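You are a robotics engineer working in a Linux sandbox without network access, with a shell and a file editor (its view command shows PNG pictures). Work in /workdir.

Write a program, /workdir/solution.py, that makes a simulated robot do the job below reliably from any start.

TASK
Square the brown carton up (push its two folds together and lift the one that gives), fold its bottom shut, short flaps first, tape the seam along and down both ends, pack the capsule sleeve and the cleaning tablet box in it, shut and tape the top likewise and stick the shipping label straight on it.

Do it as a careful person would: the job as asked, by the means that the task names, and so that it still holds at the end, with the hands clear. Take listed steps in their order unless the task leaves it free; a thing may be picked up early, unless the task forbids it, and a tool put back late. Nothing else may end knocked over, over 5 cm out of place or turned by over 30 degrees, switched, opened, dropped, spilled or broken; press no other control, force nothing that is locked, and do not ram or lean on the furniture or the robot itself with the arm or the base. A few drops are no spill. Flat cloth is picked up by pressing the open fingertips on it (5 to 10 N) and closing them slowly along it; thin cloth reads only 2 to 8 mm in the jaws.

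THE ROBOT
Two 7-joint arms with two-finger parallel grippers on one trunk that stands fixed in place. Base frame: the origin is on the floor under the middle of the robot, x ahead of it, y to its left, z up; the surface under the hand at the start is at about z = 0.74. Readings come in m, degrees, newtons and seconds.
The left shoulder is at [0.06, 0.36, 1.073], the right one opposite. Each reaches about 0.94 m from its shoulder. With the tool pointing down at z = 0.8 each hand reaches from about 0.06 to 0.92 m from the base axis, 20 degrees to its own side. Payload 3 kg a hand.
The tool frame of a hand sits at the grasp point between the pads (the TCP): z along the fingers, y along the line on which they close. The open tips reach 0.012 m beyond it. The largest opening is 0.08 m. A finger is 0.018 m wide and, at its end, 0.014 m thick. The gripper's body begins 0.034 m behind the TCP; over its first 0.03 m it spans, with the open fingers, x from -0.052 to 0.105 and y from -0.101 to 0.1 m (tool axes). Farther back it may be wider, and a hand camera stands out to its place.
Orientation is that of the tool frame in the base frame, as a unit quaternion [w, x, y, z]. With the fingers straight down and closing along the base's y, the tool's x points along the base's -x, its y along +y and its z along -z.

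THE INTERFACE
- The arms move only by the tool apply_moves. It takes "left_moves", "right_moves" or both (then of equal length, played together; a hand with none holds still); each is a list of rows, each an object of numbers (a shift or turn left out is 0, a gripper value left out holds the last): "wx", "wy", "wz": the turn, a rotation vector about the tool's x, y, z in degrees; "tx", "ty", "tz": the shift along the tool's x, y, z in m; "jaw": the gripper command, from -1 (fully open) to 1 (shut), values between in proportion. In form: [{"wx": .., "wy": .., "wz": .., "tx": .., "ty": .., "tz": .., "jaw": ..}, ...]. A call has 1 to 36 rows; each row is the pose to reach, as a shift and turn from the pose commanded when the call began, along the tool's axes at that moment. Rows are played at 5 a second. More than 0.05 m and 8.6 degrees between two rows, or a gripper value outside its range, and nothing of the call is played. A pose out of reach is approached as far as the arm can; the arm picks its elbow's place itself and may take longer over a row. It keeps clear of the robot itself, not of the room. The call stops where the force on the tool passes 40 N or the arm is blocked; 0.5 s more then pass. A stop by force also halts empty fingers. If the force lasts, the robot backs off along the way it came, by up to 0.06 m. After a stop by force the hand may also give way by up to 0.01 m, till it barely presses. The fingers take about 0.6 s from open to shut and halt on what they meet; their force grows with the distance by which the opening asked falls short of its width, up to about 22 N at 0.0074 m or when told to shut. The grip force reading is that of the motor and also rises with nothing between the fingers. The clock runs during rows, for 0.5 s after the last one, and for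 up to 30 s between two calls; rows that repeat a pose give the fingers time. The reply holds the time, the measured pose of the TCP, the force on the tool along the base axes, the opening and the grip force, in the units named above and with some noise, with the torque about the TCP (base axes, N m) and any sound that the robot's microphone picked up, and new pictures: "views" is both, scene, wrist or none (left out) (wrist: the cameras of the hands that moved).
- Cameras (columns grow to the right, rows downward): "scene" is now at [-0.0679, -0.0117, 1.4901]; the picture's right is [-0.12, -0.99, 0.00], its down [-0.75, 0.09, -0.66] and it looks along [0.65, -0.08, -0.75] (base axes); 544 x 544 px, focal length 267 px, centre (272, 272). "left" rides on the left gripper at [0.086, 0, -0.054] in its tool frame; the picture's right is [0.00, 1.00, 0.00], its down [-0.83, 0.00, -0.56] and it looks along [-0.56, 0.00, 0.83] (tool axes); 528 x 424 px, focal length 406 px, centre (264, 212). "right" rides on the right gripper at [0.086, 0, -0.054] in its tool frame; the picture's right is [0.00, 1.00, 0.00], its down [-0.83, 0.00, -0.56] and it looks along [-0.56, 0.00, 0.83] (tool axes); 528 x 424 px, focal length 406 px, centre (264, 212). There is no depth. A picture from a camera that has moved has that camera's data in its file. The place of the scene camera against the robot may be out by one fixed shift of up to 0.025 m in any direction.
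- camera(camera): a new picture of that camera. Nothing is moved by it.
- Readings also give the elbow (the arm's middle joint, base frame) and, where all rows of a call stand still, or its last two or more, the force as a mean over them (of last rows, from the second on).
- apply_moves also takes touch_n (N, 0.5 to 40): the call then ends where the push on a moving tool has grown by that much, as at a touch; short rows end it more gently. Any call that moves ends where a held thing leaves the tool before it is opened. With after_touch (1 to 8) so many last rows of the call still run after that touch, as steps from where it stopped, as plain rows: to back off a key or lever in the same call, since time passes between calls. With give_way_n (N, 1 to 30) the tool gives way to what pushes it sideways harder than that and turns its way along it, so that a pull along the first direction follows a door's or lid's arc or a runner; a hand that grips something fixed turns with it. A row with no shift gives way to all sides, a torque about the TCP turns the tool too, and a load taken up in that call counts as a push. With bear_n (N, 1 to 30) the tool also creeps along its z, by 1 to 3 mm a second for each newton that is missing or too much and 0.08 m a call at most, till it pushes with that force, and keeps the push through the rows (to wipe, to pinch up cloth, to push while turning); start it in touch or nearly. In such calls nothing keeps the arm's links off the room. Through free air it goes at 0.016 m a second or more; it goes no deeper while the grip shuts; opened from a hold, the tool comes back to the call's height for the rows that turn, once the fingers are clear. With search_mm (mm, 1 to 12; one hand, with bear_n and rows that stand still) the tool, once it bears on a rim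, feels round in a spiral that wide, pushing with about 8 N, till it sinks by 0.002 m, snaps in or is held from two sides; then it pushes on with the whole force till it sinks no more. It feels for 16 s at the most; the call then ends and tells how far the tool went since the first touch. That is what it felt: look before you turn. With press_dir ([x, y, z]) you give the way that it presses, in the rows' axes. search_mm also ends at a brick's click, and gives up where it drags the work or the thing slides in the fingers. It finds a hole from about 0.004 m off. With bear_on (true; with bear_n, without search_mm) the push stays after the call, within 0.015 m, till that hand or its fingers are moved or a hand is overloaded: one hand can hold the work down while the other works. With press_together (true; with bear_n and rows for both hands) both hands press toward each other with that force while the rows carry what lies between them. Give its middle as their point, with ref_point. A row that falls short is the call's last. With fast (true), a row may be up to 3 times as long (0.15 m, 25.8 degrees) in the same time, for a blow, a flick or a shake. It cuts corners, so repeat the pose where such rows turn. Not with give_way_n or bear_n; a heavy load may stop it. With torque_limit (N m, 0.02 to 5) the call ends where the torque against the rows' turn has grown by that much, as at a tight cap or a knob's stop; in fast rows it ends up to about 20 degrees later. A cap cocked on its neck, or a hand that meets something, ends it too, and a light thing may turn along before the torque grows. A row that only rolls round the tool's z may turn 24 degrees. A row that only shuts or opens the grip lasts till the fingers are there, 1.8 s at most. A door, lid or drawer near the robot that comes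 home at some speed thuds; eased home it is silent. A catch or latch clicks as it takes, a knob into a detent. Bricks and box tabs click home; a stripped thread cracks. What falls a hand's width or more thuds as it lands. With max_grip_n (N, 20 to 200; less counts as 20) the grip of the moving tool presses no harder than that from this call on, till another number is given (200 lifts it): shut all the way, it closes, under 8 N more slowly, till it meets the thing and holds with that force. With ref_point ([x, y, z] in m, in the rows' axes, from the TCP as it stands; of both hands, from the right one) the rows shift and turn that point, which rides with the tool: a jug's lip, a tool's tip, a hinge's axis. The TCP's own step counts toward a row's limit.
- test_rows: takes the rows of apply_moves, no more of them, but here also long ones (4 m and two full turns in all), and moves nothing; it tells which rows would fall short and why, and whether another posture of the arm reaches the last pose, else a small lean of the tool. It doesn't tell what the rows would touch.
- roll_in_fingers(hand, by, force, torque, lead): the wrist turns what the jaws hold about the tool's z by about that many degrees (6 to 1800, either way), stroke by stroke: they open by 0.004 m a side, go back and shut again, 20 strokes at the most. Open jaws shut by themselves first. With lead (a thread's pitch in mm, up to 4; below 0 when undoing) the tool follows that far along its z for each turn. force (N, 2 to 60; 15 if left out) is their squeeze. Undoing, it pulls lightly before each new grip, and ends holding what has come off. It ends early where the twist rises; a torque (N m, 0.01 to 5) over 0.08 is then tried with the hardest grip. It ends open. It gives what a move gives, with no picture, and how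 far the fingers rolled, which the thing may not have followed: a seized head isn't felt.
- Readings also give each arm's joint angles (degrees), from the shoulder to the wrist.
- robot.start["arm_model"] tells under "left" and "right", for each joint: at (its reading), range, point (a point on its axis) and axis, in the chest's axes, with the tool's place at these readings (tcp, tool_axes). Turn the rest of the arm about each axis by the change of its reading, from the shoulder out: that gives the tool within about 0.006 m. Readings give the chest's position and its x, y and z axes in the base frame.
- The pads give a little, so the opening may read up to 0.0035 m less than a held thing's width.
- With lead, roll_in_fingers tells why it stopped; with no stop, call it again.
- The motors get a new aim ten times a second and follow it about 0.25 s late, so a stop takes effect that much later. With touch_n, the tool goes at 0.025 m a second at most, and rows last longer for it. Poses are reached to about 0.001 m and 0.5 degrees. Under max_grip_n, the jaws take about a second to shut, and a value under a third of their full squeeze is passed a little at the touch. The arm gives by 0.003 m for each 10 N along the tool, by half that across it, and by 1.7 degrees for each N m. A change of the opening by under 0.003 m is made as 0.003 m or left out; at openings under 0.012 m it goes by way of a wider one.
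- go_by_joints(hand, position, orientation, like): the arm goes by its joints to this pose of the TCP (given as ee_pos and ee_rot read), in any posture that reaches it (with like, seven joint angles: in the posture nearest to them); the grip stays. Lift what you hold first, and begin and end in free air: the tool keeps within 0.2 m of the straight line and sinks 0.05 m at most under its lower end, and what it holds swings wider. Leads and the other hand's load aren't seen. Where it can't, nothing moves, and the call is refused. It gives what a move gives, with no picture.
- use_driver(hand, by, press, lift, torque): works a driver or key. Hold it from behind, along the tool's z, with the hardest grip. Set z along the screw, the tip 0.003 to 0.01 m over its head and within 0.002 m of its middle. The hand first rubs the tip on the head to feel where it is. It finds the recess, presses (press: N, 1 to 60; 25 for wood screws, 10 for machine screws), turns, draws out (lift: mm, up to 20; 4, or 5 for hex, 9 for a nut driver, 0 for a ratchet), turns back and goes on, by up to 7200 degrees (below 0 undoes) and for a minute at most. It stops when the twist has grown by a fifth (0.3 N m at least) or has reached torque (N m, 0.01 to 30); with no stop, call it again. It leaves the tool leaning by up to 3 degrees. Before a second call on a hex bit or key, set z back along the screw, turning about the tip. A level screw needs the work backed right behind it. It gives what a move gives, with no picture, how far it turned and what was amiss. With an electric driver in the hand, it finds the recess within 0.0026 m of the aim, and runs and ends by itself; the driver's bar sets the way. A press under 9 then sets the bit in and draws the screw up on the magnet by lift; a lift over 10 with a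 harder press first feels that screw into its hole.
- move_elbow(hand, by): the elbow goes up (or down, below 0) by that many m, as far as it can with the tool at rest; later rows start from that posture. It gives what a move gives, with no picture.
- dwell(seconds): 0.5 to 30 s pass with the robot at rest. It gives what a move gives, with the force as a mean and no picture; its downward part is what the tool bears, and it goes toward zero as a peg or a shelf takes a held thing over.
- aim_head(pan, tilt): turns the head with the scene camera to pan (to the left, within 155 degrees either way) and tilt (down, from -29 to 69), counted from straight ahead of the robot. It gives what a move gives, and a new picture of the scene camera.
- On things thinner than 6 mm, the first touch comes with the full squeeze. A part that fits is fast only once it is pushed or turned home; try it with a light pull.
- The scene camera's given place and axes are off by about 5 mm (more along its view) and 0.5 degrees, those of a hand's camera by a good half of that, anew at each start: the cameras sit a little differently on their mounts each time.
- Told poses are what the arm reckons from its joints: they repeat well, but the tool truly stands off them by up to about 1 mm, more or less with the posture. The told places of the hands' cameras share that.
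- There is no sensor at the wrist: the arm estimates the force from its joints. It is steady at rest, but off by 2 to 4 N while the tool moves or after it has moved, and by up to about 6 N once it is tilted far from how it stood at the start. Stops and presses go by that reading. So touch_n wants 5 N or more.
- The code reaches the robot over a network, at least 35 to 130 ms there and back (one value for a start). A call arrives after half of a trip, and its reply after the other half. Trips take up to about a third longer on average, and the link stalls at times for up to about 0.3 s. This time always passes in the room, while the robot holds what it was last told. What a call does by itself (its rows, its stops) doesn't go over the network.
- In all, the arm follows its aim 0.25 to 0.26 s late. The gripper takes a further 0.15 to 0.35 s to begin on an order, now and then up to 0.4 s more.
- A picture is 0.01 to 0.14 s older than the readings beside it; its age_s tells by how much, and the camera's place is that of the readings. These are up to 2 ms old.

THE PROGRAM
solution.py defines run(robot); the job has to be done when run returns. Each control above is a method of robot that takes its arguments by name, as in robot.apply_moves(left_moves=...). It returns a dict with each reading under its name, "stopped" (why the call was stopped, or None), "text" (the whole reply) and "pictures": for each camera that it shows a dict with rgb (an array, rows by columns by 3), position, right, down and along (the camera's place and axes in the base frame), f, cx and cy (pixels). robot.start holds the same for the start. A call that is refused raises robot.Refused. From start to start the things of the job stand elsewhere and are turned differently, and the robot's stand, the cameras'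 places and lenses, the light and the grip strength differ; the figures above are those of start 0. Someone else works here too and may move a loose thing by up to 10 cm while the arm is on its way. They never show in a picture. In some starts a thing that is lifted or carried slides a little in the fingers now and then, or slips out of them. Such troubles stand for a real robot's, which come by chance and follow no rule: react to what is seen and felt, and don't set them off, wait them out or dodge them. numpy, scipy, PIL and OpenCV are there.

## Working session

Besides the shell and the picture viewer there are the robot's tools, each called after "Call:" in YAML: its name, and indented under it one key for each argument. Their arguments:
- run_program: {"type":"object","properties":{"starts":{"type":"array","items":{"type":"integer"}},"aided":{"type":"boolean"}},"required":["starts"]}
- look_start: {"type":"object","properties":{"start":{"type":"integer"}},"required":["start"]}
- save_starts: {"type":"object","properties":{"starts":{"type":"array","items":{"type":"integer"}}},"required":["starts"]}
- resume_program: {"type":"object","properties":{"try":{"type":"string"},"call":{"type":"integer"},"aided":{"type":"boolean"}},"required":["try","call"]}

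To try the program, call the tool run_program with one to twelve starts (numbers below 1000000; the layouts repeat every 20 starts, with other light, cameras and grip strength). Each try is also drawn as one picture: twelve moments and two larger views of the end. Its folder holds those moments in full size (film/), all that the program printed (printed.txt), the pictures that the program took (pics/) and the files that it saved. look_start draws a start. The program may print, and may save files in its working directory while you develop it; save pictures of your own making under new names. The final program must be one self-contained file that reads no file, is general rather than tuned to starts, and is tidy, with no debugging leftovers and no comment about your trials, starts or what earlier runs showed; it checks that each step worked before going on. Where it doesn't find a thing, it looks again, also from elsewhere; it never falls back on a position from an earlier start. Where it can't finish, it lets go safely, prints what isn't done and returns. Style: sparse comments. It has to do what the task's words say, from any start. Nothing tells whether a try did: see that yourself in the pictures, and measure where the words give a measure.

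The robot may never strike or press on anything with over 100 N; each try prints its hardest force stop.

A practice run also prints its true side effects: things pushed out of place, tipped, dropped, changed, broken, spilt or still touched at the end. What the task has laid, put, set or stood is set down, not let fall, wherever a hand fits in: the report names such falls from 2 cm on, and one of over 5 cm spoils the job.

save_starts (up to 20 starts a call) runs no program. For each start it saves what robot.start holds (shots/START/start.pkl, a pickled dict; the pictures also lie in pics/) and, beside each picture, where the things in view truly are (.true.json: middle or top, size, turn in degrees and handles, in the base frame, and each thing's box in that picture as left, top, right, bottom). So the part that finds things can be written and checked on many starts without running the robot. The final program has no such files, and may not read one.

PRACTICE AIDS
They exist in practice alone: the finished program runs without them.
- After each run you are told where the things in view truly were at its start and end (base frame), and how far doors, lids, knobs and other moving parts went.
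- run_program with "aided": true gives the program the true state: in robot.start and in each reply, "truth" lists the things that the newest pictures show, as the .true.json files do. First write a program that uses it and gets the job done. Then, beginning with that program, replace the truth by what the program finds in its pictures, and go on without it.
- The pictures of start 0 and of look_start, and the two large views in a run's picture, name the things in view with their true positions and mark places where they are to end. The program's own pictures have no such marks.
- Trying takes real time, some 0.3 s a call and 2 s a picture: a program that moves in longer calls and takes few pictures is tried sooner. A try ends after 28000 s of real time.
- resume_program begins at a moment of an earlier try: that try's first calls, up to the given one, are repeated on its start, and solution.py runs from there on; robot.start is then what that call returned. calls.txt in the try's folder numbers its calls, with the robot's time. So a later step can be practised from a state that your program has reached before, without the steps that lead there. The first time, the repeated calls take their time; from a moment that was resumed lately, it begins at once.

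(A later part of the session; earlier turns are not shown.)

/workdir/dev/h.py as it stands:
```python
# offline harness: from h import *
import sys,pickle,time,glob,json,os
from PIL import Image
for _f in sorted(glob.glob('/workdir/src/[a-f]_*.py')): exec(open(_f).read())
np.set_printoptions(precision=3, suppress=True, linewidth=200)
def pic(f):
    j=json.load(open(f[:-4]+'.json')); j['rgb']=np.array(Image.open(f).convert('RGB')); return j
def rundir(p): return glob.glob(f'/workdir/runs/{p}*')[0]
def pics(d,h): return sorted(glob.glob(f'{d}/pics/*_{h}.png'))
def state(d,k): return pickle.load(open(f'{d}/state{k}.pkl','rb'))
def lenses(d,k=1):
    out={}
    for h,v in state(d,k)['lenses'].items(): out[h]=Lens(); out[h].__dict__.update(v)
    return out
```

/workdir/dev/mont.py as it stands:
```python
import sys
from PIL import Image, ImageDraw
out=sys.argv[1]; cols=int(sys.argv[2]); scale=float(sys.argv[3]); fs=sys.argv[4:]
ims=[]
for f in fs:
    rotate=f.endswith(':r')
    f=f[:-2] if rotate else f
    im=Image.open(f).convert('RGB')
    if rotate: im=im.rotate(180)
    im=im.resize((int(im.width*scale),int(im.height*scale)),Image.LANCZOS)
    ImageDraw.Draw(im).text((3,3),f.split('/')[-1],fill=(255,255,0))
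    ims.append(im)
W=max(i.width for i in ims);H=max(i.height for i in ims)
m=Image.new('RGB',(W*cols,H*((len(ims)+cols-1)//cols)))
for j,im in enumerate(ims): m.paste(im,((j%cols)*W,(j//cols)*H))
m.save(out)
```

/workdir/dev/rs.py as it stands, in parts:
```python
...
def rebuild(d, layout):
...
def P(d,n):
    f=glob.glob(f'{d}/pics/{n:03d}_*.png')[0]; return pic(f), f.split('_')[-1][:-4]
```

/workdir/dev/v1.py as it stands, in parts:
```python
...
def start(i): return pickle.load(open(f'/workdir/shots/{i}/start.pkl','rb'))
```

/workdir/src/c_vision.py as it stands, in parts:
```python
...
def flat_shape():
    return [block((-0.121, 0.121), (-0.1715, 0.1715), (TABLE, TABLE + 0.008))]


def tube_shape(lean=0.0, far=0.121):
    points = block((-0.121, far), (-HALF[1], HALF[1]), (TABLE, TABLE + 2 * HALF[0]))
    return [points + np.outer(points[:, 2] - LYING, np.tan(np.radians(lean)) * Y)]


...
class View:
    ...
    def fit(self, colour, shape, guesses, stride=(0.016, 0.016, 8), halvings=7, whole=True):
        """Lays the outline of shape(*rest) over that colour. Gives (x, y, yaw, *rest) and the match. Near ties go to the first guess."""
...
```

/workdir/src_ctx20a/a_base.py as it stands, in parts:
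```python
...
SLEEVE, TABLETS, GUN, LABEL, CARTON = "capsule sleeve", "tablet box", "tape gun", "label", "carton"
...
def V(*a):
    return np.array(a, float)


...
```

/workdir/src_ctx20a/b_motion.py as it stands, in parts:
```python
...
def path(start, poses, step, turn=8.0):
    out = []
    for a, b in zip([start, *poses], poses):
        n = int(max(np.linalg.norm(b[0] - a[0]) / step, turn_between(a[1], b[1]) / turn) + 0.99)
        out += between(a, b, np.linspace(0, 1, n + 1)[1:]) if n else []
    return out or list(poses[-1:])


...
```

```bash
cd /workdir && d=runs/171_start10015; paste <(grep camera $d/calls.txt | cut -d' ' -f1) <(ls $d/pics | grep png | grep -v ^000) | tr '\n' ';'; echo
ls $d/pics | grep png | sed -n 14,26p; python dev/mont.py /tmp/m.png 3 0.75 $(ls $d/pics/*.png | sed -n 15,26p)
```

```text
4	005_left.png;5	006_right.png;7	008_left.png;8	009_right.png;11	013_right.png;16	019_right.png;26	032_left.png;29	036_right.png;33	041_right.png;37	046_right.png;41	051_right.png;48	061_right.png;50	064_right.png;52	066_right.png;57	073_right.png;59	076_right.png;61	079_right.png;74	094_left.png;79	100_right.png;85	107_left.png;89	112_left.png;110	137_left.png;112	139_left.png;121	150_left.png;130	161_left.png;139	172_left.png;148	183_left.png;157	194_left.png;166	205_left.png;175	216_left.png;
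051_right.png
061_right.png
064_right.png
066_right.png
073_right.png
076_right.png
079_right.png
094_left.png
100_right.png
107_left.png
112_left.png
137_left.png
139_left.png
```

View /tmp/m.png

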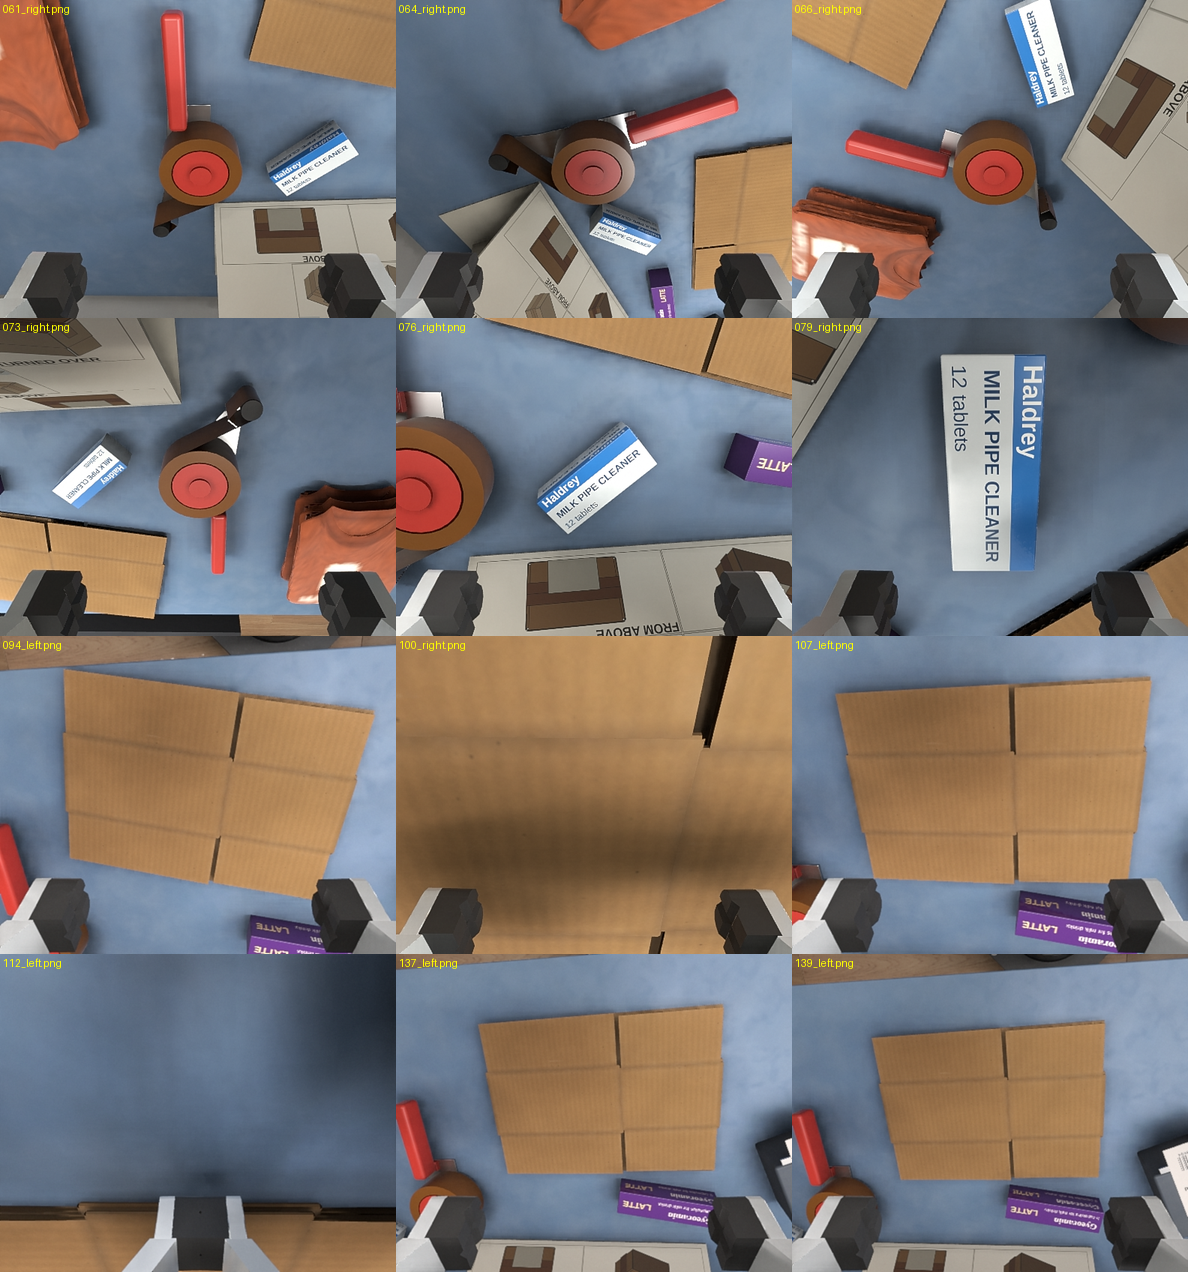

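```bash
cd /workdir && cat src/c_vision.py
```

```text
CAMERA_AT = V(0.086, 0, -0.054)
CAMERA_AXES = np.array([[0, 1, 0], [-0.8264, 0, -0.5631], [-0.5631, 0, 0.8264]])
# Two edges at which a finger's dark tip meets its white shank: tool frame, y from the pad.
FINGER_EDGES = np.array([[[0.009, 0.0091, 0.0093], [0.009, 0.0091, -0.0053]], [[0.009, 0.008, -0.0053], [0.0, 0.0082, -0.0053]]])


def disc(x, y, radius, zs):
    return np.array([(x + radius * np.cos(a), y + radius * np.sin(a), z) for a in np.arange(16) * np.pi / 8 for z in zs])


def flat_shape():
    return [block((-0.121, 0.121), (-0.1715, 0.1715), (TABLE, TABLE + 0.008))]


def tube_shape(lean=0.0, far=0.121):
    points = block((-0.121, far), (-HALF[1], HALF[1]), (TABLE, TABLE + 2 * HALF[0]))
    return [points + np.outer(points[:, 2] - LYING, np.tan(np.radians(lean)) * Y)]


def box_shape(z, short=90.0, long=90.0):
    """The standing carton with its middle at height z and its upper flaps folded in by these angles."""
    parts = [block((-HALF[0], HALF[0]), (-HALF[1], HALF[1]), (TABLE, z + 0.05))]
    for angle, out, reach, width, up in ((short, Y, 0.1025, 0.068, 0.0465), (long, X, 0.0725, 0.1, 0.051)):
        a = np.radians(min(angle, 90))
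        for s in (-1, 1):
            parts.append(np.array([(z + up + d * np.cos(a)) * Z + s * (reach - d * np.sin(a)) * out + w * np.cross(Z, out)
                                   for d in (0, FLAP) for w in (-width, width)]))
    return parts


def gun_shape():
    return [block((-0.058, 0.069), (-0.01, 0.01), (TABLE + 0.016, TABLE + 0.042)), disc(0.13, 0.026, 0.037, [TABLE + 0.055])]


def gun_body():
    return [block((-0.06, 0.09), (-0.012, 0.015), (TABLE, TABLE + 0.045)), disc(0.13, 0.026, 0.054, (TABLE, TABLE + 0.058)),
            block((0.17, 0.247), (-0.045, -0.005), (TABLE, TABLE + 0.058))]


def fallen(points, lie):
    """Points of the gun, moved to how it lies after a fall: (x, y, yaw, z, pitch, roll)."""
    return placed((points - GUN_Z * Z) @ (rot(Y, lie[4]) @ rot(X, lie[5])).T + lie[3] * Z, lie)


def goods_shape(name):
    length, width, height = SIZE[name]
    return [block((-length / 2, length / 2), (-width / 2, width / 2), (TABLE, TABLE + height))]


def label_shape(z=LABEL_Z):
    return [block((-LABEL_HALF[0], LABEL_HALF[0]), (-LABEL_HALF[1], LABEL_HALF[1]), [z])]


def feeder_shape():
    return [block((-0.034, 0.086), (-0.059, 0.059), (TABLE, LABEL_Z - 0.001))] + label_shape()


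def within(x, low, high, soft=0.05):
    return np.clip(0.5 + np.minimum(x - low, high - x) / (2 * soft), 0, 1)


def climb(score, start, stride, halvings):
    at, stride = np.array(start, float), np.array(stride, float)
    best = score(at)
    for _ in range(halvings):
        for _ in range(12):
            before = best
            for move in filter(any, (*np.diag(stride), *np.diag(-stride))):
                rating = score(at + move)
                if rating > best:
                    at, best = at + move, rating
            if best == before:
                break
        stride /= 2
    return at, best


def greys(picture, blur):
    return cv2.GaussianBlur(np.log(picture["rgb"].astype(np.float32).mean(2) + 8), (0, 0), blur)


def pixels_at(image, picture, rays):
    pixels = rays[..., :2] / rays[..., 2:] * picture["f"] + (picture["cx"], picture["cy"]) - 0.5
    return cv2.remap(image, np.float32(pixels), None, cv2.INTER_LINEAR, borderMode=cv2.BORDER_REPLICATE)


class Lens:
    """What is learnt about one camera: the table's tint in it, and how it sits off its told place."""

    def __init__(self):
        self.tint, self.shift, self.tilt = None, np.zeros(3), np.eye(3)

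    def place(self, picture):
        told = np.array([picture["right"], picture["down"], picture["along"]], float)
        return np.array(picture["position"]) + self.shift @ told, self.tilt @ told

    def calibrate(self, pictures, gap):
        for _ in range(2):
            self.find_shift(pictures, gap)
            self.find_tilt(pictures)
        self.find_shift(pictures, gap)

    def find_shift(self, pictures, gap):
        picture, grey = pictures[0], np.mean([greys(picture, 0.8) for picture in pictures], 0)
        edge = np.vstack([np.linspace(*ends, 16)[1:-1] for ends in FINGER_EDGES]) + gap / 2 * Y
        sides = [(np.vstack([edge + k * Y, (edge + k * Y) * (1, -1, 1)]) - CAMERA_AT) @ CAMERA_AXES.T for k in (4e-4, -4e-4)]

        def contrast(shifts):
            light, dark = (pixels_at(grey, picture, (points - np.reshape(shifts, (-1, 1, 3))) @ self.tilt.T) for points in sides)
            return np.clip(light - dark, -1, 1.2).mean(1)

        across = np.linspace(-0.007, 0.007, 29)
        shifts = block(across, across, 2 * across)
        shift, rating = climb(lambda v: contrast(v)[0], shifts[contrast(shifts).argmax()], (3e-4, 3e-4, 6e-4), 4)
        if rating > 0.4:
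            self.shift = shift

    def find_tilt(self, pictures):
        """Two pictures from one place, rolled about the line of sight, agree only under the true tilt."""
        details = [greys(picture, 1.2) - greys(picture, 5) for picture in pictures]
        (eye, axes_now), across = self.place(pictures[0]), np.linspace(-0.36, 0.36, 140)
        rays = block(across, across, [1])
        rays = rays[np.hypot(*rays.T[:2]) < 0.36] @ axes_now
        points = eye + rays * (TABLE - eye[2]) / rays[:, 2:]

        def agreement(angles):
            self.tilt = rot(X, angles[0]) @ rot(Y, angles[1])
            places = [self.place(picture) for picture in pictures]
            return np.corrcoef([pixels_at(detail, picture, (points[None] - at) @ turn.T)[0]
                                for detail, picture, (at, turn) in zip(details, pictures, places)])[0, 1]

        angles, rating = climb(agreement, (0, 0), (0.3, 0.3), 6)
        agreement(angles * (rating > 0.5))


class View:
    def __init__(self, picture, lens, edge=0.0, gap=0.08):
        self.eye, self.axes = lens.place(picture)
        self.f, self.centre = picture["f"], V(picture["cx"], picture["cy"]) - 0.5
        self.rgb = rgb = cv2.GaussianBlur(picture["rgb"].astype(np.float32), (0, 0), 0.7) + 4
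        self.shape = rgb.shape[:2]
        tint = np.log(rgb[..., ::2] / rgb[..., 1:2])
        ground = self.on_plane(np.dstack(np.indices(self.shape)[::-1]), TABLE)
        fingers = [block((-0.011, 0.011), (s * (gap / 2 - 0.003), s * (gap / 2 + 0.024)), (0.014, -0.034)) for s in (-1, 1)]
        fingers = self.draw([self.eye + ((part - CAMERA_AT) @ CAMERA_AXES.T - lens.shift) @ self.axes for part in fingers], (0, 0, 0))
        self.over_table = (ground[..., 0] > edge) & (fingers == 0)
        if lens.tint is None:
            sample = tint[(abs(ground[..., 0] - 0.6) < 0.22) & (abs(ground[..., 1]) < 0.6)]
            sample = sample[within(sample[:, 1] - sample[:, 0], 0.1, 0.7) > 0.5]
            lens.tint = np.median(sample, 0)
            for _ in range(3):
                lens.tint = np.median(sample[np.linalg.norm(sample - lens.tint, axis=1) < 0.1], 0)
        red, blue = np.moveaxis(tint - lens.tint, 2, 0)
        overexposed = rgb[..., 2] > 254
        self.table = within(red, -0.17, 0.07, 0.025) * np.maximum(within(blue, -0.07, 0.2, 0.025), overexposed)
        self.light = rgb[..., 1] / min(165, np.median(rgb[..., 1][self.table >= min(0.5, self.table.max())]))
        neutral = within(red, 0.05, 0.3, 0.025) * within(blue, -0.32, -0.05, 0.025)
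        bright = within(self.light, 1.35, 9, 0.15)
        self.colours = {
            CARTON: within(red, 0.2, 0.85) * within(blue, -1.6, -0.3),
            GUN: within(red, 0.88, 3, 0.1) * within(blue, -0.62, 0.1, 0.1),
            "purple": within(red, 0.25, 2) * within(blue, 0.1, 2),
            "stripe": within(red, -3, -0.3) * within(blue, 0.1, 2),
            "grey": neutral,
            LABEL: neutral * bright}
        glare = bright * within(red, 0.05, 0.6) * within(blue, -0.28, 2)
        self.colours[SLEEVE] = np.maximum(self.colours["purple"], glare)
        self.colours["red"] = np.maximum(self.colours[GUN], within(red, 0.5, 3, 0.1) * within(blue, -0.3, 0.05))
        white = within(rgb.min(2), 235, 999, 10)
        self.colours[TABLETS] = np.max([within(red, -3, -0.17), neutral * within(self.light, 0.55, 9, 0.1), white], axis=0)
        scale = self.f / abs(self.eye[2] - TABLE)
        inner = ndimage.distance_transform_edt(cv2.blur(self.table, (5, 5)) < 0.5) > 0.07 * scale
        large = ndimage.distance_transform_edt(~inner) < 0.07 * scale + 2 if inner.any() else inner
        beside_paper = ndimage.distance_transform_edt(cv2.blur(neutral, (5, 5)) < 0.7) < 0.03 * scale
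        self.weights = {SLEEVE: 1 - 0.5 * glare, CARTON: 1 - 0.7 * beside_paper}
        self.colours[TABLETS] = np.maximum(self.colours[TABLETS] * ~large, within(red, -3, -0.17))
        for name, size in ((SLEEVE, 0.008), (TABLETS, 0.005), (LABEL, 0.008)):
            k = int(size * scale) // 2 * 2 + 3
            self.colours[name] = cv2.morphologyEx(self.colours[name], cv2.MORPH_CLOSE, np.ones((k, k)))

    def project(self, points):
        d = (points - self.eye) @ self.axes.T
        return self.centre + self.f * d[..., :2] / np.maximum(d[..., 2:], 0.02)

    def on_plane(self, pixels, z):
        rays = (pixels - self.centre) / self.f @ self.axes[:2] + self.axes[2]
        return self.eye + rays * (z - self.eye[2]) / np.minimum(rays[..., 2:], -1e-3)

    def sample(self, image, points):
        return cv2.remap(np.float32(image), np.float32(self.project(points)), None, cv2.INTER_LINEAR)

    def draw(self, parts, place):
        mask = np.zeros(self.shape, np.uint8)
        for part in parts:
            cv2.fillConvexPoly(mask, cv2.convexHull(np.int32(16 * self.project(placed(part, place)))), 1, shift=4)
        return mask

    def total(self, image, parts, place=(0, 0, 0)):
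        mask = self.draw(parts, place)
        return cv2.mean(image, mask)[0] * cv2.countNonZero(mask)

    def evidence(self, colour):
        """For each pixel, how much it speaks for (above 0) or against a thing of this colour being there."""
        own, weight = self.colours[colour], self.weights.get(colour, 1)
        against = {LABEL: 1.0, CARTON: 0.25 + 0.75 * np.maximum(self.table, self.colours["grey"])}.get(colour, 0.25 + 0.75 * self.table)
        return cv2.GaussianBlur(np.float32((own * weight - (1 - own) * against) * self.over_table), (0, 0), 1.0)

    def fit(self, colour, shape, guesses, stride=(0.016, 0.016, 8), halvings=7, whole=True):
        """Lays the outline of shape(*rest) over that colour. Gives (x, y, yaw, *rest) and the match. Near ties go to the first guess."""
        evidence = self.evidence(colour)

        def score(v):
            return self.total(evidence, shape(*v[3:]), v)

        results = [climb(score, guess, stride, 2) for guess in guesses]
        rough = max(results, key=lambda result: result[1] * (1.012 if result is results[0] else 1))[0]
        best = climb(score, rough, np.array(stride) / 4, halvings - 2)[0]
        parts = shape(*best[3:])
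        return best, self.match(colour, parts, best) * (self.share_seen(parts, best) if whole else 1)

    def match(self, colour, parts, place):
        inside, own = self.draw(parts, place), np.float32(self.colours[colour])
        rim = cv2.dilate(inside, np.ones((11, 11))) - cv2.dilate(inside, np.ones((3, 3)))
        return cv2.mean(own, inside * self.over_table)[0] * (1 - cv2.mean(own, rim * self.over_table)[0])

    def share_seen(self, parts, place):
        pixels = self.project(placed(np.vstack(parts), place))
        return np.mean(np.all((pixels > -10) & (pixels < V(*self.shape[::-1]) + 10), axis=1))

    def holds(self, name, carton):
        opening = self.draw([block((-0.07, 0.07), (-0.1, 0.1), [UPRIGHT + 0.05])], carton)
        colour = self.colours["purple"] if name == SLEEVE else self.colours["grey"] * (self.light > 0.4)
        return cv2.mean(np.float32(colour), opening)[0] > 0.045

    def tape_contrast(self, carton, side, z):
        """How much the middle of an end wall differs in colour from its flanks at this height."""
        def colour(xs):
            points = placed(block(xs, [side * HALF[1]], z + np.linspace(-0.005, 0.005, 11)), carton)
            return np.log(self.sample(self.rgb, points[None])[0].mean(0))

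        middle, flank = np.linspace(-0.01, 0.01, 21), np.linspace(0.04, 0.055, 16)
        return np.linalg.norm(colour(middle) - (colour(flank) + colour(-flank)) / 2)

    def table_starts(self):
        """For lines across the table, the x at which its top begins."""
        xs, ys = np.arange(0.1, 0.5, 0.002), np.arange(-0.6, 0.5, 0.02)
        points = block(xs, ys, [TABLE]).reshape(len(xs), len(ys), 3)
        top = self.sample(self.table, points) > 0.5
        first = np.argmax(ndimage.binary_opening(top, np.ones((12, 1))), 0)
        in_sight = self.sample(np.ones(self.shape), points)[first - 4, np.arange(len(ys))] > 0.99
        return list(xs[first][in_sight & (first > 4)])

    def blobs(self, colour, z, least):
        """The middles, at height z, of the largest patches of a colour within reach."""
        mask = np.uint8((self.colours[colour] > 0.5) & self.over_table)
        _, _, stats, middles = cv2.connectedComponentsWithStats(mask)
        points = self.on_plane(middles[1:], z)
        areas = stats[1:, 4] * (np.linalg.norm(points - self.eye, axis=1) / self.f) ** 2
        good = (areas > least) & (points[:, 0] < 0.85) & (abs(points[:, 1]) < 0.65)
        return points[good][np.argsort(-areas[good])][:5]

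    def search(self, name, shape):
        """Looks all over the picture for a thing. Gives the best match and its place."""
        colour, least, turns = {CARTON: (CARTON, 0.012, (-45, 0, 45)), GUN: (GUN, 0.0012, range(0, 360, 30)),
                                SLEEVE: ("purple", 0.0004, (0, 45, 90, 135)), TABLETS: ("stripe", 0.0001, (0, 45, 90, 135)),
                                LABEL: (LABEL, 0.002, (-60, 0, 60))}[name]
        rated = [(0.0, None)]
        for middle in self.blobs(colour, np.vstack(shape())[:, 2].mean(), least):
            offset = V(0.11, 0.02, 0) * (name == GUN)
            place, match = self.fit(name, shape, [(*(middle - rot(Z, a) @ offset)[:2], a) for a in turns], halvings=6)
            place[2] = wrap(place[2], 360 if name == GUN else 180)
            if name == LABEL:
                rim = self.draw(feeder_shape(), place) - self.draw(label_shape(), place)
                match *= cv2.mean(np.float32((self.light < 1.25) & (self.colours["grey"] + (self.light < 0.45) > 0.3)), rim)[0]
            rated.append((match, place))
        return max(rated, key=lambda result: result[0])


def fit_fallen_gun(views, carton, place, edge):
    """Finds how the gun lies from the red of its handle and hub, and the table that its head hides. Also gives the match."""
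    (handle, hub), head, room = gun_shape(), gun_body()[1:], Room(solid(carton[:1], place))
    images = [(np.maximum(view.evidence("red"), np.float32(view.draw(carton, place)) - 1), np.float32(view.table)) for view in views]
    corners = np.vstack([handle, *head])

    def reds(view, lie):
        over, under = np.linalg.norm(fallen(V(GUN_Z + 1, GUN_Z - 1)[:, None] * Z, lie) - view.eye, axis=1)
        parts = (handle, hub) if over < under else (np.minimum(handle, (0.05, 1, 1)), hub[hub[:, 1] > 0.039] - 0.051 * Z)
        return [fallen(part, lie) for part in parts]

    def score(lie):
        hiding, points = [fallen(part, lie) for part in head], fallen(corners, lie)
        seen = sum(view.total(red, reds(view, lie)) - 0.3 * view.total(table, hiding) for view, (red, table) in zip(views, images))
        return seen - 2e5 * max(0, TABLE - 0.008 - points[:, 2].min(), -0.015 - room.clearance(points), edge + 0.02 - hiding[0][:, 0].mean())

    def best(guesses, stride=V(0.012, 0.012, 8, 0.012, 8, 24)):
        return max((climb(score, guess, stride, 2) for guess in sorted(guesses, key=score)[-7:]), key=lambda result: result[1])[0]

    guesses = []
    for pitch, roll in ((-21, -90), (-8, 90), *itertools.product((-20, 0, 12, 25, 40), (0, 180))):
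        z = TABLE - fallen(corners, (0, 0, 0, 0, pitch, roll))[:, 2].min()
        guesses += [V(*at[:2], yaw, z, pitch, roll) for view in views for at in view.blobs("red", z, 0.0006) for yaw in range(0, 360, 15)]
    if not guesses:
        return None, 0.0
    x, y, yaw, z, pitch, roll = best(guesses)
    lie = best([V(x, y, yaw + 90 - 90 * s, z, s * pitch, roll + turn) for s in (1, -1) for turn in (0, 90, 180, 270)])
    lie = climb(score, lie, (0.006, 0.006, 4, 0.006, 4, 12), 4)[0]
    return lie, sorted(view.match("red", reds(view, lie)[:1], (0, 0, 0)) for view in views)[-2]
```

```bash
cd /workdir && cat dev/rs.py; cat dev/mkstate3.py; cat mkdev.py x.sh; sed -n 1,173p src/z_dev.py | head -120
```

```text
# rebuild a Job's survey from a FINAL run's pictures
import sys; sys.path.insert(0,'/workdir/dev')
from h import *
class B: pass
def rebuild(d, layout):
    start=pickle.load(open(f'/workdir/shots/{layout}/start.pkl','rb'))
    job=Job.__new__(Job); job.lenses={h:Lens() for h in HANDS}
    P={h:[pic(f) for f in pics(d,h)[1:3]] for h in HANDS}
    for h in HANDS: job.lenses[h].calibrate(P[h],0.08)
    starts=sum((View(P[h][0],job.lenses[h]).table_starts() for h in HANDS),[]); job.edge=float(np.percentile(starts,25))
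    views=[View(P[h][i],job.lenses[h],job.edge) for i in (0,1) for h in HANDS]
    job.places={n:max((v.search(n,sh) for v in views),key=lambda r:r[0])[1] for n,sh in SHAPES.items()}
    job.clutter=clutter(views[:2],job.places)
    job.bot=B(); job.bot.arms={h:Arm(start['arm_model'][h],np.array(start['chest position'])) for h in HANDS}
    job.start=start
    return job
def P(d,n):
    f=glob.glob(f'{d}/pics/{n:03d}_*.png')[0]; return pic(f), f.split('_')[-1][:-4]
# state for resuming after a bad first flip: mkstate3.py FINALDIR LAYOUT OUTDIR CALL STEP
import sys; sys.path.insert(0,'/workdir/dev')
from rs import *
d,layout,out,call,step=sys.argv[1],int(sys.argv[2]),sys.argv[3],int(sys.argv[4]),int(sys.argv[5])
job=rebuild(d,layout); places=dict(job.places)
bench=V(0.4235,-0.05,-1.5); places[CARTON]=bench.copy(); places[TABLETS]=V(0.7,-0.158,0); places[TABLETS][2]=-90+round((job.places[TABLETS][2]+90)/180)*180
print('bench',bench,job.places,job.edge)
pickle.dump({"call":call,"start":{n:job.start[n] for n in ("arm_model","chest position")},"aim":None,"lenses":{c:l.__dict__ for c,l in job.lenses.items()},
  "job":dict(places=places,shapes={CARTON:tube_shape()},edge=job.edge,clutter=job.clutter,bench=bench)},open(out+f'/state{step}.pkl','wb'))
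#!/usr/bin/env python
# mkdev.py FIRST LAST [run folder prefix]
import os,sys,glob,pickle,zlib,base64
first,last=int(sys.argv[1]),int(sys.argv[2]); state=''; call=0
if len(sys.argv)>3:
    d=glob.glob(f'/workdir/runs/{sys.argv[3]}*')[0]; raw=open(glob.glob(f'{d}/**/state{first}.pkl',recursive=True)[0],'rb').read()
    state=base64.b64encode(zlib.compress(raw)).decode(); call=pickle.loads(raw)['call']; print(d.split('/')[-1],'call',call)
s=''.join(open(f).read() for f in sorted(glob.glob('/workdir/src/[a-f]_*.py')))+open('/workdir/src/z_dev.py').read().replace('#STATE',f'FIRST, LAST, CALL0, TRIES, STATE = {first}, {last}, {call}, {os.environ.get("TRIES", 2)}, "{state}"')
open('/workdir/solution.py','w').write(s); compile(s,'s','exec')
#!/bin/bash
# x.sh file [FIRST prefix]: dev build + experiment file (redefines run or Job methods)
/workdir/mkdev.py ${2:-0} ${3:-17} $4 && cat $1 >> /workdir/solution.py && python -m py_compile /workdir/solution.py
import base64, pickle, sys, traceback, zlib
np.set_printoptions(precision=3, suppress=True, linewidth=200)
#STATE
LOG = open("log.txt", "w", buffering=1)
VERBOSE = FIRST > 0


def log(*a, loud=False):
    print(*a, file=LOG)
    if loud or VERBOSE:
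        print(*a)


WATCH = {"capsule sleeve": "cap", "cleaning tablet box": "tab", "red tape gun": "gun", "label feeder": "feeder", "brown carton": "carton"}


class Spy:
    def __init__(self, robot):
        self.r, self.start, self.Refused, self.n, self.T, self.t = robot, robot.start, robot.Refused, CALL0, {}, 0
        self.last, self.seen, self.inhand, self.shots = robot.start, {}, {}, []

    def watch(self, reply):
        for t in reply.get("truth", []):
            n = WATCH.get(t["name"])
            if n is None:
                continue
            c = V(*t["centre"])
            poses = {}
            for h in HANDS:
                w, x, y, z = self.last[h + "_ee_rot"]
                poses[h] = V(*self.last[h + "_ee_pos"]), Rotation.from_quat([x, y, z, w]).as_matrix()
            h = min(HANDS, key=lambda h: np.linalg.norm(poses[h][0] - c))
            d = np.linalg.norm(poses[h][0] - c)
            holder = [k for k, v in self.job.held.items() if v[0][:3] == n or v[0] == GUN and n == "gun"]
            if holder:
                rel = poses[holder[0]][1].T @ (c - poses[holder[0]][0])
                if n in self.inhand and np.linalg.norm(rel - self.inhand[n]) > 0.004:
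                    log("  SLID", self.n, n, (1000 * self.inhand[n]).round(), (1000 * rel).round(), t["yaw"], t.get("tilt"), loud=np.linalg.norm(rel - self.inhand[n]) > 0.008 and not (n != 'gun' and poses[holder[0]][0][2] < 0.83 and self.t > 400))
                    self.inhand[n] = rel
                self.inhand.setdefault(n, rel)
            else:
                if n in self.seen and n not in self.inhand and np.linalg.norm(c - self.seen[n][0]) > 0.015 and (n != "carton" or min(d, self.seen[n][1]) > 0.19):
                    log("  MOVED", n, "calls", self.seen[n][2], self.n, "t%.0f" % self.t, self.seen[n][0], c, "tcp %.2f>%.2f" % (self.seen[n][1], d), loud=n != "carton" or self.n - self.seen[n][2] < 3)
                self.inhand.pop(n, None)
            self.seen[n] = c, d, self.n

    def __getattr__(self, name):
        def call(**kw):
            before = self.last
            try:
                reply = getattr(self.r, name)(**kw)
            except self.Refused as e:
                log("  ! refused", name, kw.get("hand"), str(e)[:150], loud=name != "go_by_joints")
                raise
            self.n += 1
            self.t = reply.get("time_s", self.t)
            if "time_s" in reply:
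                self.last = reply
            for line in reply["text"].split("\n"):
                if "short" in line or "leant" in line or ("heard" in line and "rip" not in line and "snap" not in line) or "stopped in" in line:
                    log("  !", self.n, line[:200 if "short" in line else 100], loud="as much as was asked" not in line)
            if name == "go_by_joints":
                h = kw["hand"]
                arm, q0, q1 = self.job.bot.arms[h], *(np.radians(r[h + "_joint angles"]) for r in (before, reply))
                poses = [arm.forward(q0 + (q1 - q0) * k)[:2] for k in np.linspace(0, 1, 15)]
                tops = np.array([p - r[:, 2] * d for p, r in poses for d in (0.21, 0.255)])
                lamp = np.maximum(1.39 - tops[:, 2], 0.57 - 0.47 * (tops[:, 2] - 1.39) - tops[:, 0])[tops[:, 1] > -0.25]
                print("  J", self.n, h[0], *np.degrees(q0).round().astype(int), ">", *np.degrees(q1).round().astype(int), "low %.2f lamp %.2f" % (hand_points(poses)[:, 2].min(), lamp.min(initial=1) - 0.05), file=LOG)
            self.T = {t["name"].replace("brown carton ", ""): t for t in reply.get("truth", [])} or self.T
            self.shots = self.shots[-5:] + list(reply.get("pictures", {}).items())
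            self.watch(reply)
            return reply
        return call


def true_place(T, name):
    if name in SIZE:
        t = T.get("capsule sleeve" if name == SLEEVE else "cleaning tablet box")
        return t and V(*t["centre"][:2], t["yaw"])
    if name == LABEL:
        t = T.get("shipping label")
        return t and V(*t["centre"][:2], t["yaw"] + 90)
    if name == GUN:
        t = T.get("red tape gun")
        return t and V(*t["handles"][0][:2], t["yaw"])
    w = T.get("back wall")
    if w and w["now"] > 170:
        a = wrap(np.degrees(np.arctan2(w["axis"][1], w["axis"][0])), 180)
        return V(*(V(*w["centre"]) + rot(Z, a) @ V(0, 0.07, 0))[:2], a)
    for a, c, turn in (("left", "right", 0), ("back", "front", 90)):
        for end in ("bottom", "top"):
            if f"{a} {end} flap" in T and f"{c} {end} flap" in T:
                p, q = (np.array(T[f"{n} {end} flap"]["pivot"]) for n in (a, c))
                if abs(p[2] - q[2]) < 0.02 and p[2] > 0.825:
                    return V(*(p + q)[:2] / 2, np.degrees(np.arctan2(*(p - q)[1::-1])) - 90 + turn)
    if w and abs(w["axis"][2]) < 0.3:
        return V(*w["centre"][:2], np.degrees(np.arctan2(w["axis"][1], w["axis"][0])))


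def short(v):
    if isinstance(v, (np.ndarray, tuple, list)):
        v = np.asarray(v, float)
        return str(v.round().astype(int) if abs(v).max() > 1.2 and not isinstance(v, tuple) else v.round(3)).replace("  ", " ")
    return "%.4f" % v if isinstance(v, (float, np.floating)) else str(v)[:40]


def note(self, tag, *a):
    T = self.robot.T
    if tag in SHAPES:
        p = true_place(T, tag)
        err = "?" if p is None else "%.0f %.0f %.1f" % (*(a[0] - [*p, *a[0][3:]])[:2] * 1000, wrap(a[0][2] - p[2], 180))
        fl = " ".join(f"{n[0]}{n.split()[1][0]}{t['now']:.0f}" for n, t in sorted(T.items()) if "now" in t and n[0] in "bl") if tag == CARTON else ""
        log(" ", tag[:3], "%.3f %.3f" % tuple(a[0][:2]), a[0][2:].round(1), "m%.2f" % a[1], "err", err, fl, loud=a[1] < 0.65)
    elif tag == "fallen":
        t = T.get("red tape gun")
        log("  fallen", self.robot.n, "-" if a[0] is None else "%.3f %.3f %.0f z%.3f p%.0f r%.0f" % (*a[0][:2], wrap(a[0][2]), a[0][3], *wrap(a[0][4:])), "m%.2f" % a[1], len(a[2]),
            "| true", t and "%.3f %.3f %.0f z%.3f tilt %s" % (*t["handles"][0][:2], t["yaw"], t["handles"][0][2], t.get("tilt")))
        pickle.dump(([(np.uint8(np.clip(self.robot.shots[-len(a[2]) + i][1]["rgb"], 0, 255)), self.robot.shots[-len(a[2]) + i][0], {k: v for k, v in self.robot.shots[-len(a[2]) + i][1].items() if k != "rgb"}) for i in range(len(a[2]))],
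                     t, a[0], {c: l.__dict__ for c, l in self.lenses.items()}), open(f"fallen{self.robot.n}.pkl", "wb"))
    elif tag == "peek":
```

```bash
cd /workdir && cat src/b_motion.py | sed -n 60,212p; grep -n "def square_pose" -A22 src/d_poses.py
```

```text
        q = np.radians(like)
        for _ in range(10):
            q[joint] = np.radians(like[joint])
            q = self.solve(poses[-1], q, 15)[0]
        return self.follow(poses[::-1], q)[::-1]


def between(a, b, shares):
    turns = Slerp([0, 1], Rotation.from_matrix([a[1], b[1]]))(shares).as_matrix()
    return [(a[0] + (b[0] - a[0]) * k, r) for k, r in zip(shares, turns)]


def path(start, poses, step, turn=8.0):
    out = []
    for a, b in zip([start, *poses], poses):
        n = int(max(np.linalg.norm(b[0] - a[0]) / step, turn_between(a[1], b[1]) / turn) + 0.99)
        out += between(a, b, np.linspace(0, 1, n + 1)[1:]) if n else []
    return out or list(poses[-1:])


def nearest(poses, pose):
    return np.argmin([np.linalg.norm(p - pose[0]) + 0.003 * turn_between(r, pose[1]) for p, r in poses])


def levelled(pose):
    """The pose at a height for travelling: over the things, with the wrist under the lamp."""
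    return V(*pose[0][:2], np.clip(pose[0][2], 1.03, 1.06)), pose[1]


class Bot:
    def __init__(self, robot):
        self.robot, self.last, self.heard = robot, robot.start, ""
        self.arms = {h: Arm(robot.start["arm_model"][h], np.array(robot.start["chest position"])) for h in HANDS}
        self.aim = {h: self.pose(h) for h in HANDS}

    def pose(self, h):
        w, x, y, z = self.last[h + "_ee_rot"]
        return V(*self.last[h + "_ee_pos"]), Rotation.from_quat([x, y, z, w]).as_matrix()

    def force(self, h):
        return V(*self.last[h + "_contact_force"])

    def joints(self, h):
        return np.radians(self.last[h + "_joint angles"])

    def gap(self, h):
        return self.last[h + "_finger_gap"]

    def sync(self, *hands):
        self.aim.update({h: self.pose(h) for h in hands})

    def take(self, reply, touching=False):
        self.last = reply
        self.heard += " ".join(line for line in reply["text"].split("\n") if "heard" in line)
        if reply["stopped"]:
            self.sync(*HANDS)
            if not touching:
                raise Failed(f"the arm was stopped: {reply['stopped']}")

    def rows(self, h, poses, gaps):
        at, tool = self.aim[h]
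        rows = []
        for (p, r), gap in zip(poses, gaps):
            move = (*tool.T @ (p - at), *np.degrees(Rotation.from_matrix(tool.T @ r).as_rotvec()))
            rows.append(dict(zip(("tx", "ty", "tz", "wx", "wy", "wz"), map(float, move))))
            if gap is not None:
                rows[-1]["jaw"] = float(np.clip(1 - gap / 0.04, -1, 1))
        return rows

    def play(self, paths, gaps=None, **options):
        """Plays one pose a row for each hand in paths; gaps holds an opening, or one for each row."""
        count = max(map(len, paths.values()))
        paths = {h: poses + poses[-1:] * (count - len(poses)) for h, poses in paths.items()}
        gaps = {h: np.broadcast_to((gaps or {}).get(h), count) for h in paths}
        for i in range(0, count, 36):
            moves = {h + "_moves": self.rows(h, poses[i:i + 36], gaps[h][i:]) for h, poses in paths.items()}
            self.aim.update({h: poses[i:i + 36][-1] for h, poses in paths.items()})
            self.take(self.robot.apply_moves(**moves, **options), "touch_n" in options)
            if self.last["stopped"]:
                return
            for h in paths:
                (p, r), (aim, tool) = self.pose(h), self.aim[h]
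                if np.linalg.norm(p - aim) > 0.015 or turn_between(r, tool) > 6:
                    self.sync(*HANDS)
                    raise FellShort(f"the {h} arm fell short")

    def creep(self, h, *poses, step=0.004, gap=None, **options):
        self.play({h: path(self.aim[h], poses, step)}, {h: gap}, **options)

    def lower(self, h, pose, slack=0.004):
        self.creep(h, pose, step=0.005, touch_n=10)
        if np.linalg.norm(self.aim[h][0] - pose[0]) > slack:
            raise Failed(f"the {h} hand met something")

    def move_all(self, routes, gaps=None, step=0.045):
        paths = {}
        for h, poses in routes.items():
            *early, before, end = [self.aim[h]] + path(self.aim[h], poses, step)
            paths[h] = (early + [before])[1:] + between(before, end, (0.6, 0.9, 1.0))
        self.play(paths, gaps)

    def move(self, h, *poses, step=0.045, gap=None):
        self.move_all({h: poses}, {h: gap}, step)

    def jaws(self, h, gap, **options):
        self.play({h: [self.aim[h]] * 6}, {h: gap}, **options)

    def dwell(self, seconds):
        self.take(self.robot.dwell(seconds=seconds))

    def turn_joints(self, h, pose, posture):
        x, y, z, w = Rotation.from_matrix(pose[1]).as_quat().tolist()
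        try:
            reply = self.robot.go_by_joints(hand=h, position=pose[0].tolist(), orientation=[w, x, y, z], like=np.degrees(posture).tolist())
        except self.robot.Refused:
            way = [self.arms[h].forward(part_way(self.joints(h), posture, k)) for k in steps(0, 0.9, 0.1)]
            return self.move(h, *map(levelled, way), pose)
        self.aim[h] = pose
        self.take(reply)

    def drawn_in(self, h, pose, posture):
        """The pose moved toward the arm's own shoulder as far as this posture allows, and the posture there."""
        x, y, _ = pose[0]
        for share in (1, 0.6, 0.3, 0):
            near = shifted(pose, share * V(min(0, 0.5 - x), SIDE[h] * max(0, 0.2 - SIDE[h] * (y - MIDDLE)), 0))
            slack, q = self.arms[h].follow([pose, near], posture)
            if slack > 5:
                break
        return near, q

    def enter(self, routes, gaps=None, like=None):
        """Takes each hand over the things to the first of its poses, in a posture that suits them all."""
        ways = {}
        for h in sorted(routes, key=lambda h: abs(self.aim[h][0][1] - MIDDLE)):
            arm, poses = self.arms[h], [levelled(routes[h][0]), *routes[h]]
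            best, margin = arm.posture(poses) if like is None else arm.leading_to(poses, *like)
            aside, posture = self.drawn_in(h, poses[0], best)
            way = [levelled(self.aim[h])] + [aside] * (len(routes) > 1)
            on_the_way, q = arm.follow([self.aim[h], *way, poses[0]], self.joints(h))
            if on_the_way < 2 or abs(q - best).max() > (0.1 if like else 0.35) or arm.follow(poses, q)[0] < min(15, margin - 2):
                with contextlib.suppress(FellShort):
                    self.move(h, way[0])
                    if way[0][0][0] > 0.52:
                        self.move(h, self.drawn_in(h, way[0], self.joints(h))[0])
                self.turn_joints(h, aside, posture)
                way = []
            elif len(routes) > 1:
                self.move(h, *way)
                way = []
            ways[h] = way + poses[:2]
        self.move_all(ways, gaps)


48:def square_pose(h, a, push=0.0, press=0.003):
49-    """The end walls have risen by a degrees. The left hand backs one fold, the right one hooks the other."""
50-    fold, s = V(0, 0.17 - 0.06 * ramp(a, 30, 75), TABLE), np.radians(a)
51-    if h == L:
52-        tilt, away = 7 + 23 * ramp(a, 30, 70), ramp(a, 105, 130)
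53-        r = rot(X, -tilt) @ down(-90)
54-        out = max(0, 0.012 - 0.08 / np.tan(np.radians(min(a, 105)))) + 0.1 * away
55-        up = 0.001 + 0.018 * np.sin(np.radians(tilt)) + 0.003 * ramp(a, 15, 30) + 0.12 * away
56-        return fold + V(0, out, up) - r @ V(-0.009, 0, 0.012), r
57-    tilt = 10 - 5 * ramp(a, 55, 85) - 5 * ramp(a, 100, 120)
58-    r = rot(X, tilt) @ down()
59-    along = -0.2 - 0.14 * np.cos(s) + push + (0.002 - push) * ramp(a, 5, 30)
60-    up = 0.0036 + 0.14 * np.sin(s) + (0.0035 - 0.046 * np.sin(np.radians(tilt)) - press) * ramp(a, 70, 95)
61-    return fold + V(0, along, up) - r @ V(0, -0.023, 0.012), r
62-
63-
64-# Quarter turns of the carton: its middle's height before and after, where it is clamped, the hands' first pitch and their slant.
65-FLIPS = ((LYING, UPSIDE_DOWN, V(-0.015, 0, 0.02), -30, 28), (UPSIDE_DOWN, LYING, V(-0.03, 0, 0), -35, 28),
66-         (LYING, UPRIGHT, V(-0.03, 0, 0.02), -50, 28))
67-
68-
69-def flip_pose(h, flip, k, lift=0.0, out=-0.002):
70-    before, after, grip, pitch, slant = flip
```

```bash
cd /workdir && grep -h " push " runs/*/log.txt runs/*/*/log.txt 2>/dev/null | awk '{print $3}' | sort | uniq -c | head; grep -h " push " runs/1[2-6]*/log.txt | tail -12; sed -n 120,173p src/z_dev.py; ls runs/171_start10015/pics | sed -n 1,4p;  cat runs/171_start10015/pics/112_left.json | head -c 900
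```

```text
     19 0.0150
     46 0.0180
      1 0.0210
      1 0.0300
      1 [-1
      2 [-2
      1 [-4
      1 [-7
  push 0.0009 0.0180 [-1 21 0]
  push 0.0011 0.0150 [-6 17 0]
  push 0.0004 0.0180 [-6 19 -2]
  push 0.0010 0.0150 [-4 18 1]
  push 0.0011 0.0150 [-2 19 0]
  push 0.0010 0.0150 [ 0 19 2]
  push 0.0009 0.0180 [-3 18 0]
  push 0.0008 0.0180 [ 1 19 -1]
  push 0.0008 0.0150 [-4 18 -1]
  push 0.0005 0.0150 [ 1 19 -1]
  push 0.0006 0.0180 [-5 20 1]
  push 0.0007 0.0180 [ 0 21 0]
    elif tag == "peek":
        out = []
        for h in HANDS:
            v = View(self.picture(h), self.lenses[h], self.edge, self.bot.gap(h))
            if a[0]:
                f, m = v.fit(CARTON, lambda: a[0], [self.places[CARTON]], (0.006, 0.006, 3), 4, whole=False)
                out += [short((f - self.places[CARTON]) * (1000, 1000, 1)), "%.2f" % m]
        log("  peek", self.robot.n, *out)
    elif tag == "trouble":
        log("  TROUBLE c%d" % self.robot.n, [f.name for f in traceback.extract_tb(sys.exc_info()[2])][1:], loud=True)
        log([(self.bot.pose(h)[0], self.bot.last[h + "_joint angles"]) for h in HANDS])
        self.picture("scene")
    else:
        log(" ", tag, *map(short, a))


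Job.note = note


def run(robot):
    spy = Spy(robot)
    state = pickle.loads(zlib.decompress(base64.b64decode(STATE))) if STATE else None
    if state:
        spy.start = {**robot.start, **state["start"]}
    job = spy.job = Job(spy)
    if state:
        job.__dict__.update(state["job"])
        job.bot.aim = state["aim"] or job.bot.aim
        job.__dict__.pop("gun_load", None)
        job.shapes = job.shapes or {CARTON: box_shape(UPRIGHT if FIRST > 8 else UPSIDE_DOWN, 85, 48)}
        job.seen = type("Blind", (), {"holds": lambda *a: False})()
        for c in HANDS:
            d = state["lenses"][c]
            job.lenses[c].__dict__.update(d if isinstance(d, dict) else {"tint": d[0], "shift": d[1]})

    def save(k):
        pickle.dump({"call": spy.n, "start": {n: spy.start[n] for n in ("arm_model", "chest position")}, "aim": job.bot.aim,
                     "lenses": {c: l.__dict__ for c, l in job.lenses.items()},
                     "job": {n: v for n, v in job.__dict__.items() if n not in ("robot", "bot", "lenses", "seen")}}, open(f"state{k}.pkl", "wb"))

    plan = job.steps()
    for k in range(FIRST, min(LAST, len(plan))):
        save(k)
        log(k, plan[k].what[:24], "t%.0f c%d" % (spy.t, spy.n))
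        if not job.carry_out(plan[max(0, k - 1)], plan[k]):
            log("GAVE UP", k, loud=True)
            break
        if k == 1:
            log("  edge %.3f" % job.edge, "bench", job.bench, "flat", job.choose_flat(*SIZE))
    else:
        save(k + 1)
        log("END", k + 1, loud=True)
    if LAST >= len(plan):
        job.withdraw()
000_left.json
000_left.png
000_right.json
000_right.png
{"position": [0.4202, 0.1516, 0.8124], "right": [0.9998, 0.0177, 0.0046], "down": [0.0107, -0.7649, 0.6442], "along": [0.0149, -0.644, -0.7649], "f": 405.7, "cx": 264.0, "cy": 212.0, "age_s": 0.096}
```

```bash
cd /workdir && cat > dev/mkstate4.py <<'E'
import sys; sys.path.insert(0,'/workdir/dev')
from rs import *
d='runs/171_start10015'
job=rebuild(d,15); places=dict(job.places)
print(places, job.edge)
def V_(n,gap=0.08):
    p,h=P(d,n); return View(p,job.lenses[h],job.edge,gap)
v=V_(107); f,m=v.fit(CARTON,flat_shape,[(0.41,-0.05,0)],(0.016,0.016,6)); print('107',f,m)
places[CARTON]=f
for n in (137,139,150):
    v=V_(n)
    print(n,'flat',*v.fit(CARTON,flat_shape,[f],(0.016,0.016,6)),'tube',*v.fit(CARTON,lambda l: tube_shape(l),[(*f,0)],(0.016,0.016,6,16)))
places[GUN]=V(0.48,-0.42,places[GUN][2]); places[TABLETS]=V(0.68,-0.581,0)
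bench=V(f[0],-0.05,f[2])
pickle.dump({"call":93,"start":{n:job.start[n] for n in ("arm_model","chest position")},"aim":None,"lenses":{c:l.__dict__ for c,l in job.lenses.items()},
  "job":dict(places=places,shapes={CARTON:flat_shape()},edge=job.edge,clutter=job.clutter,bench=bench)},open(d+'/state2.pkl','wb'))
E
python dev/mkstate4.py
```

```text
{'carton': array([  0.384,  -0.154, -10.5  ]), 'tape gun': array([ 0.342, -0.427,  2.   ]), 'label': array([ 0.495,  0.166, 24.   ]), 'capsule sleeve': array([ 0.595, -0.025, 83.   ]), 'tablet box': array([  0.609,  -0.246, -48.75 ])} 0.23050000000000012
107 [ 0.424 -0.132  0.469] 0.9717187833673344
137 flat [ 0.427 -0.124  1.594] 0.9706047955753884 tube [ 0.425 -0.115  2.344 16.   ] 0.5557814304863788
139 flat [ 0.428 -0.124  1.969] 0.9759070129201632 tube [ 0.422 -0.109  3.469 16.   ] 0.5353534638780423
150 flat [ 0.427 -0.124  1.969] 0.9742420192698983 tube [ 0.422 -0.108  3.469 16.   ] 0.48880337898911824
```

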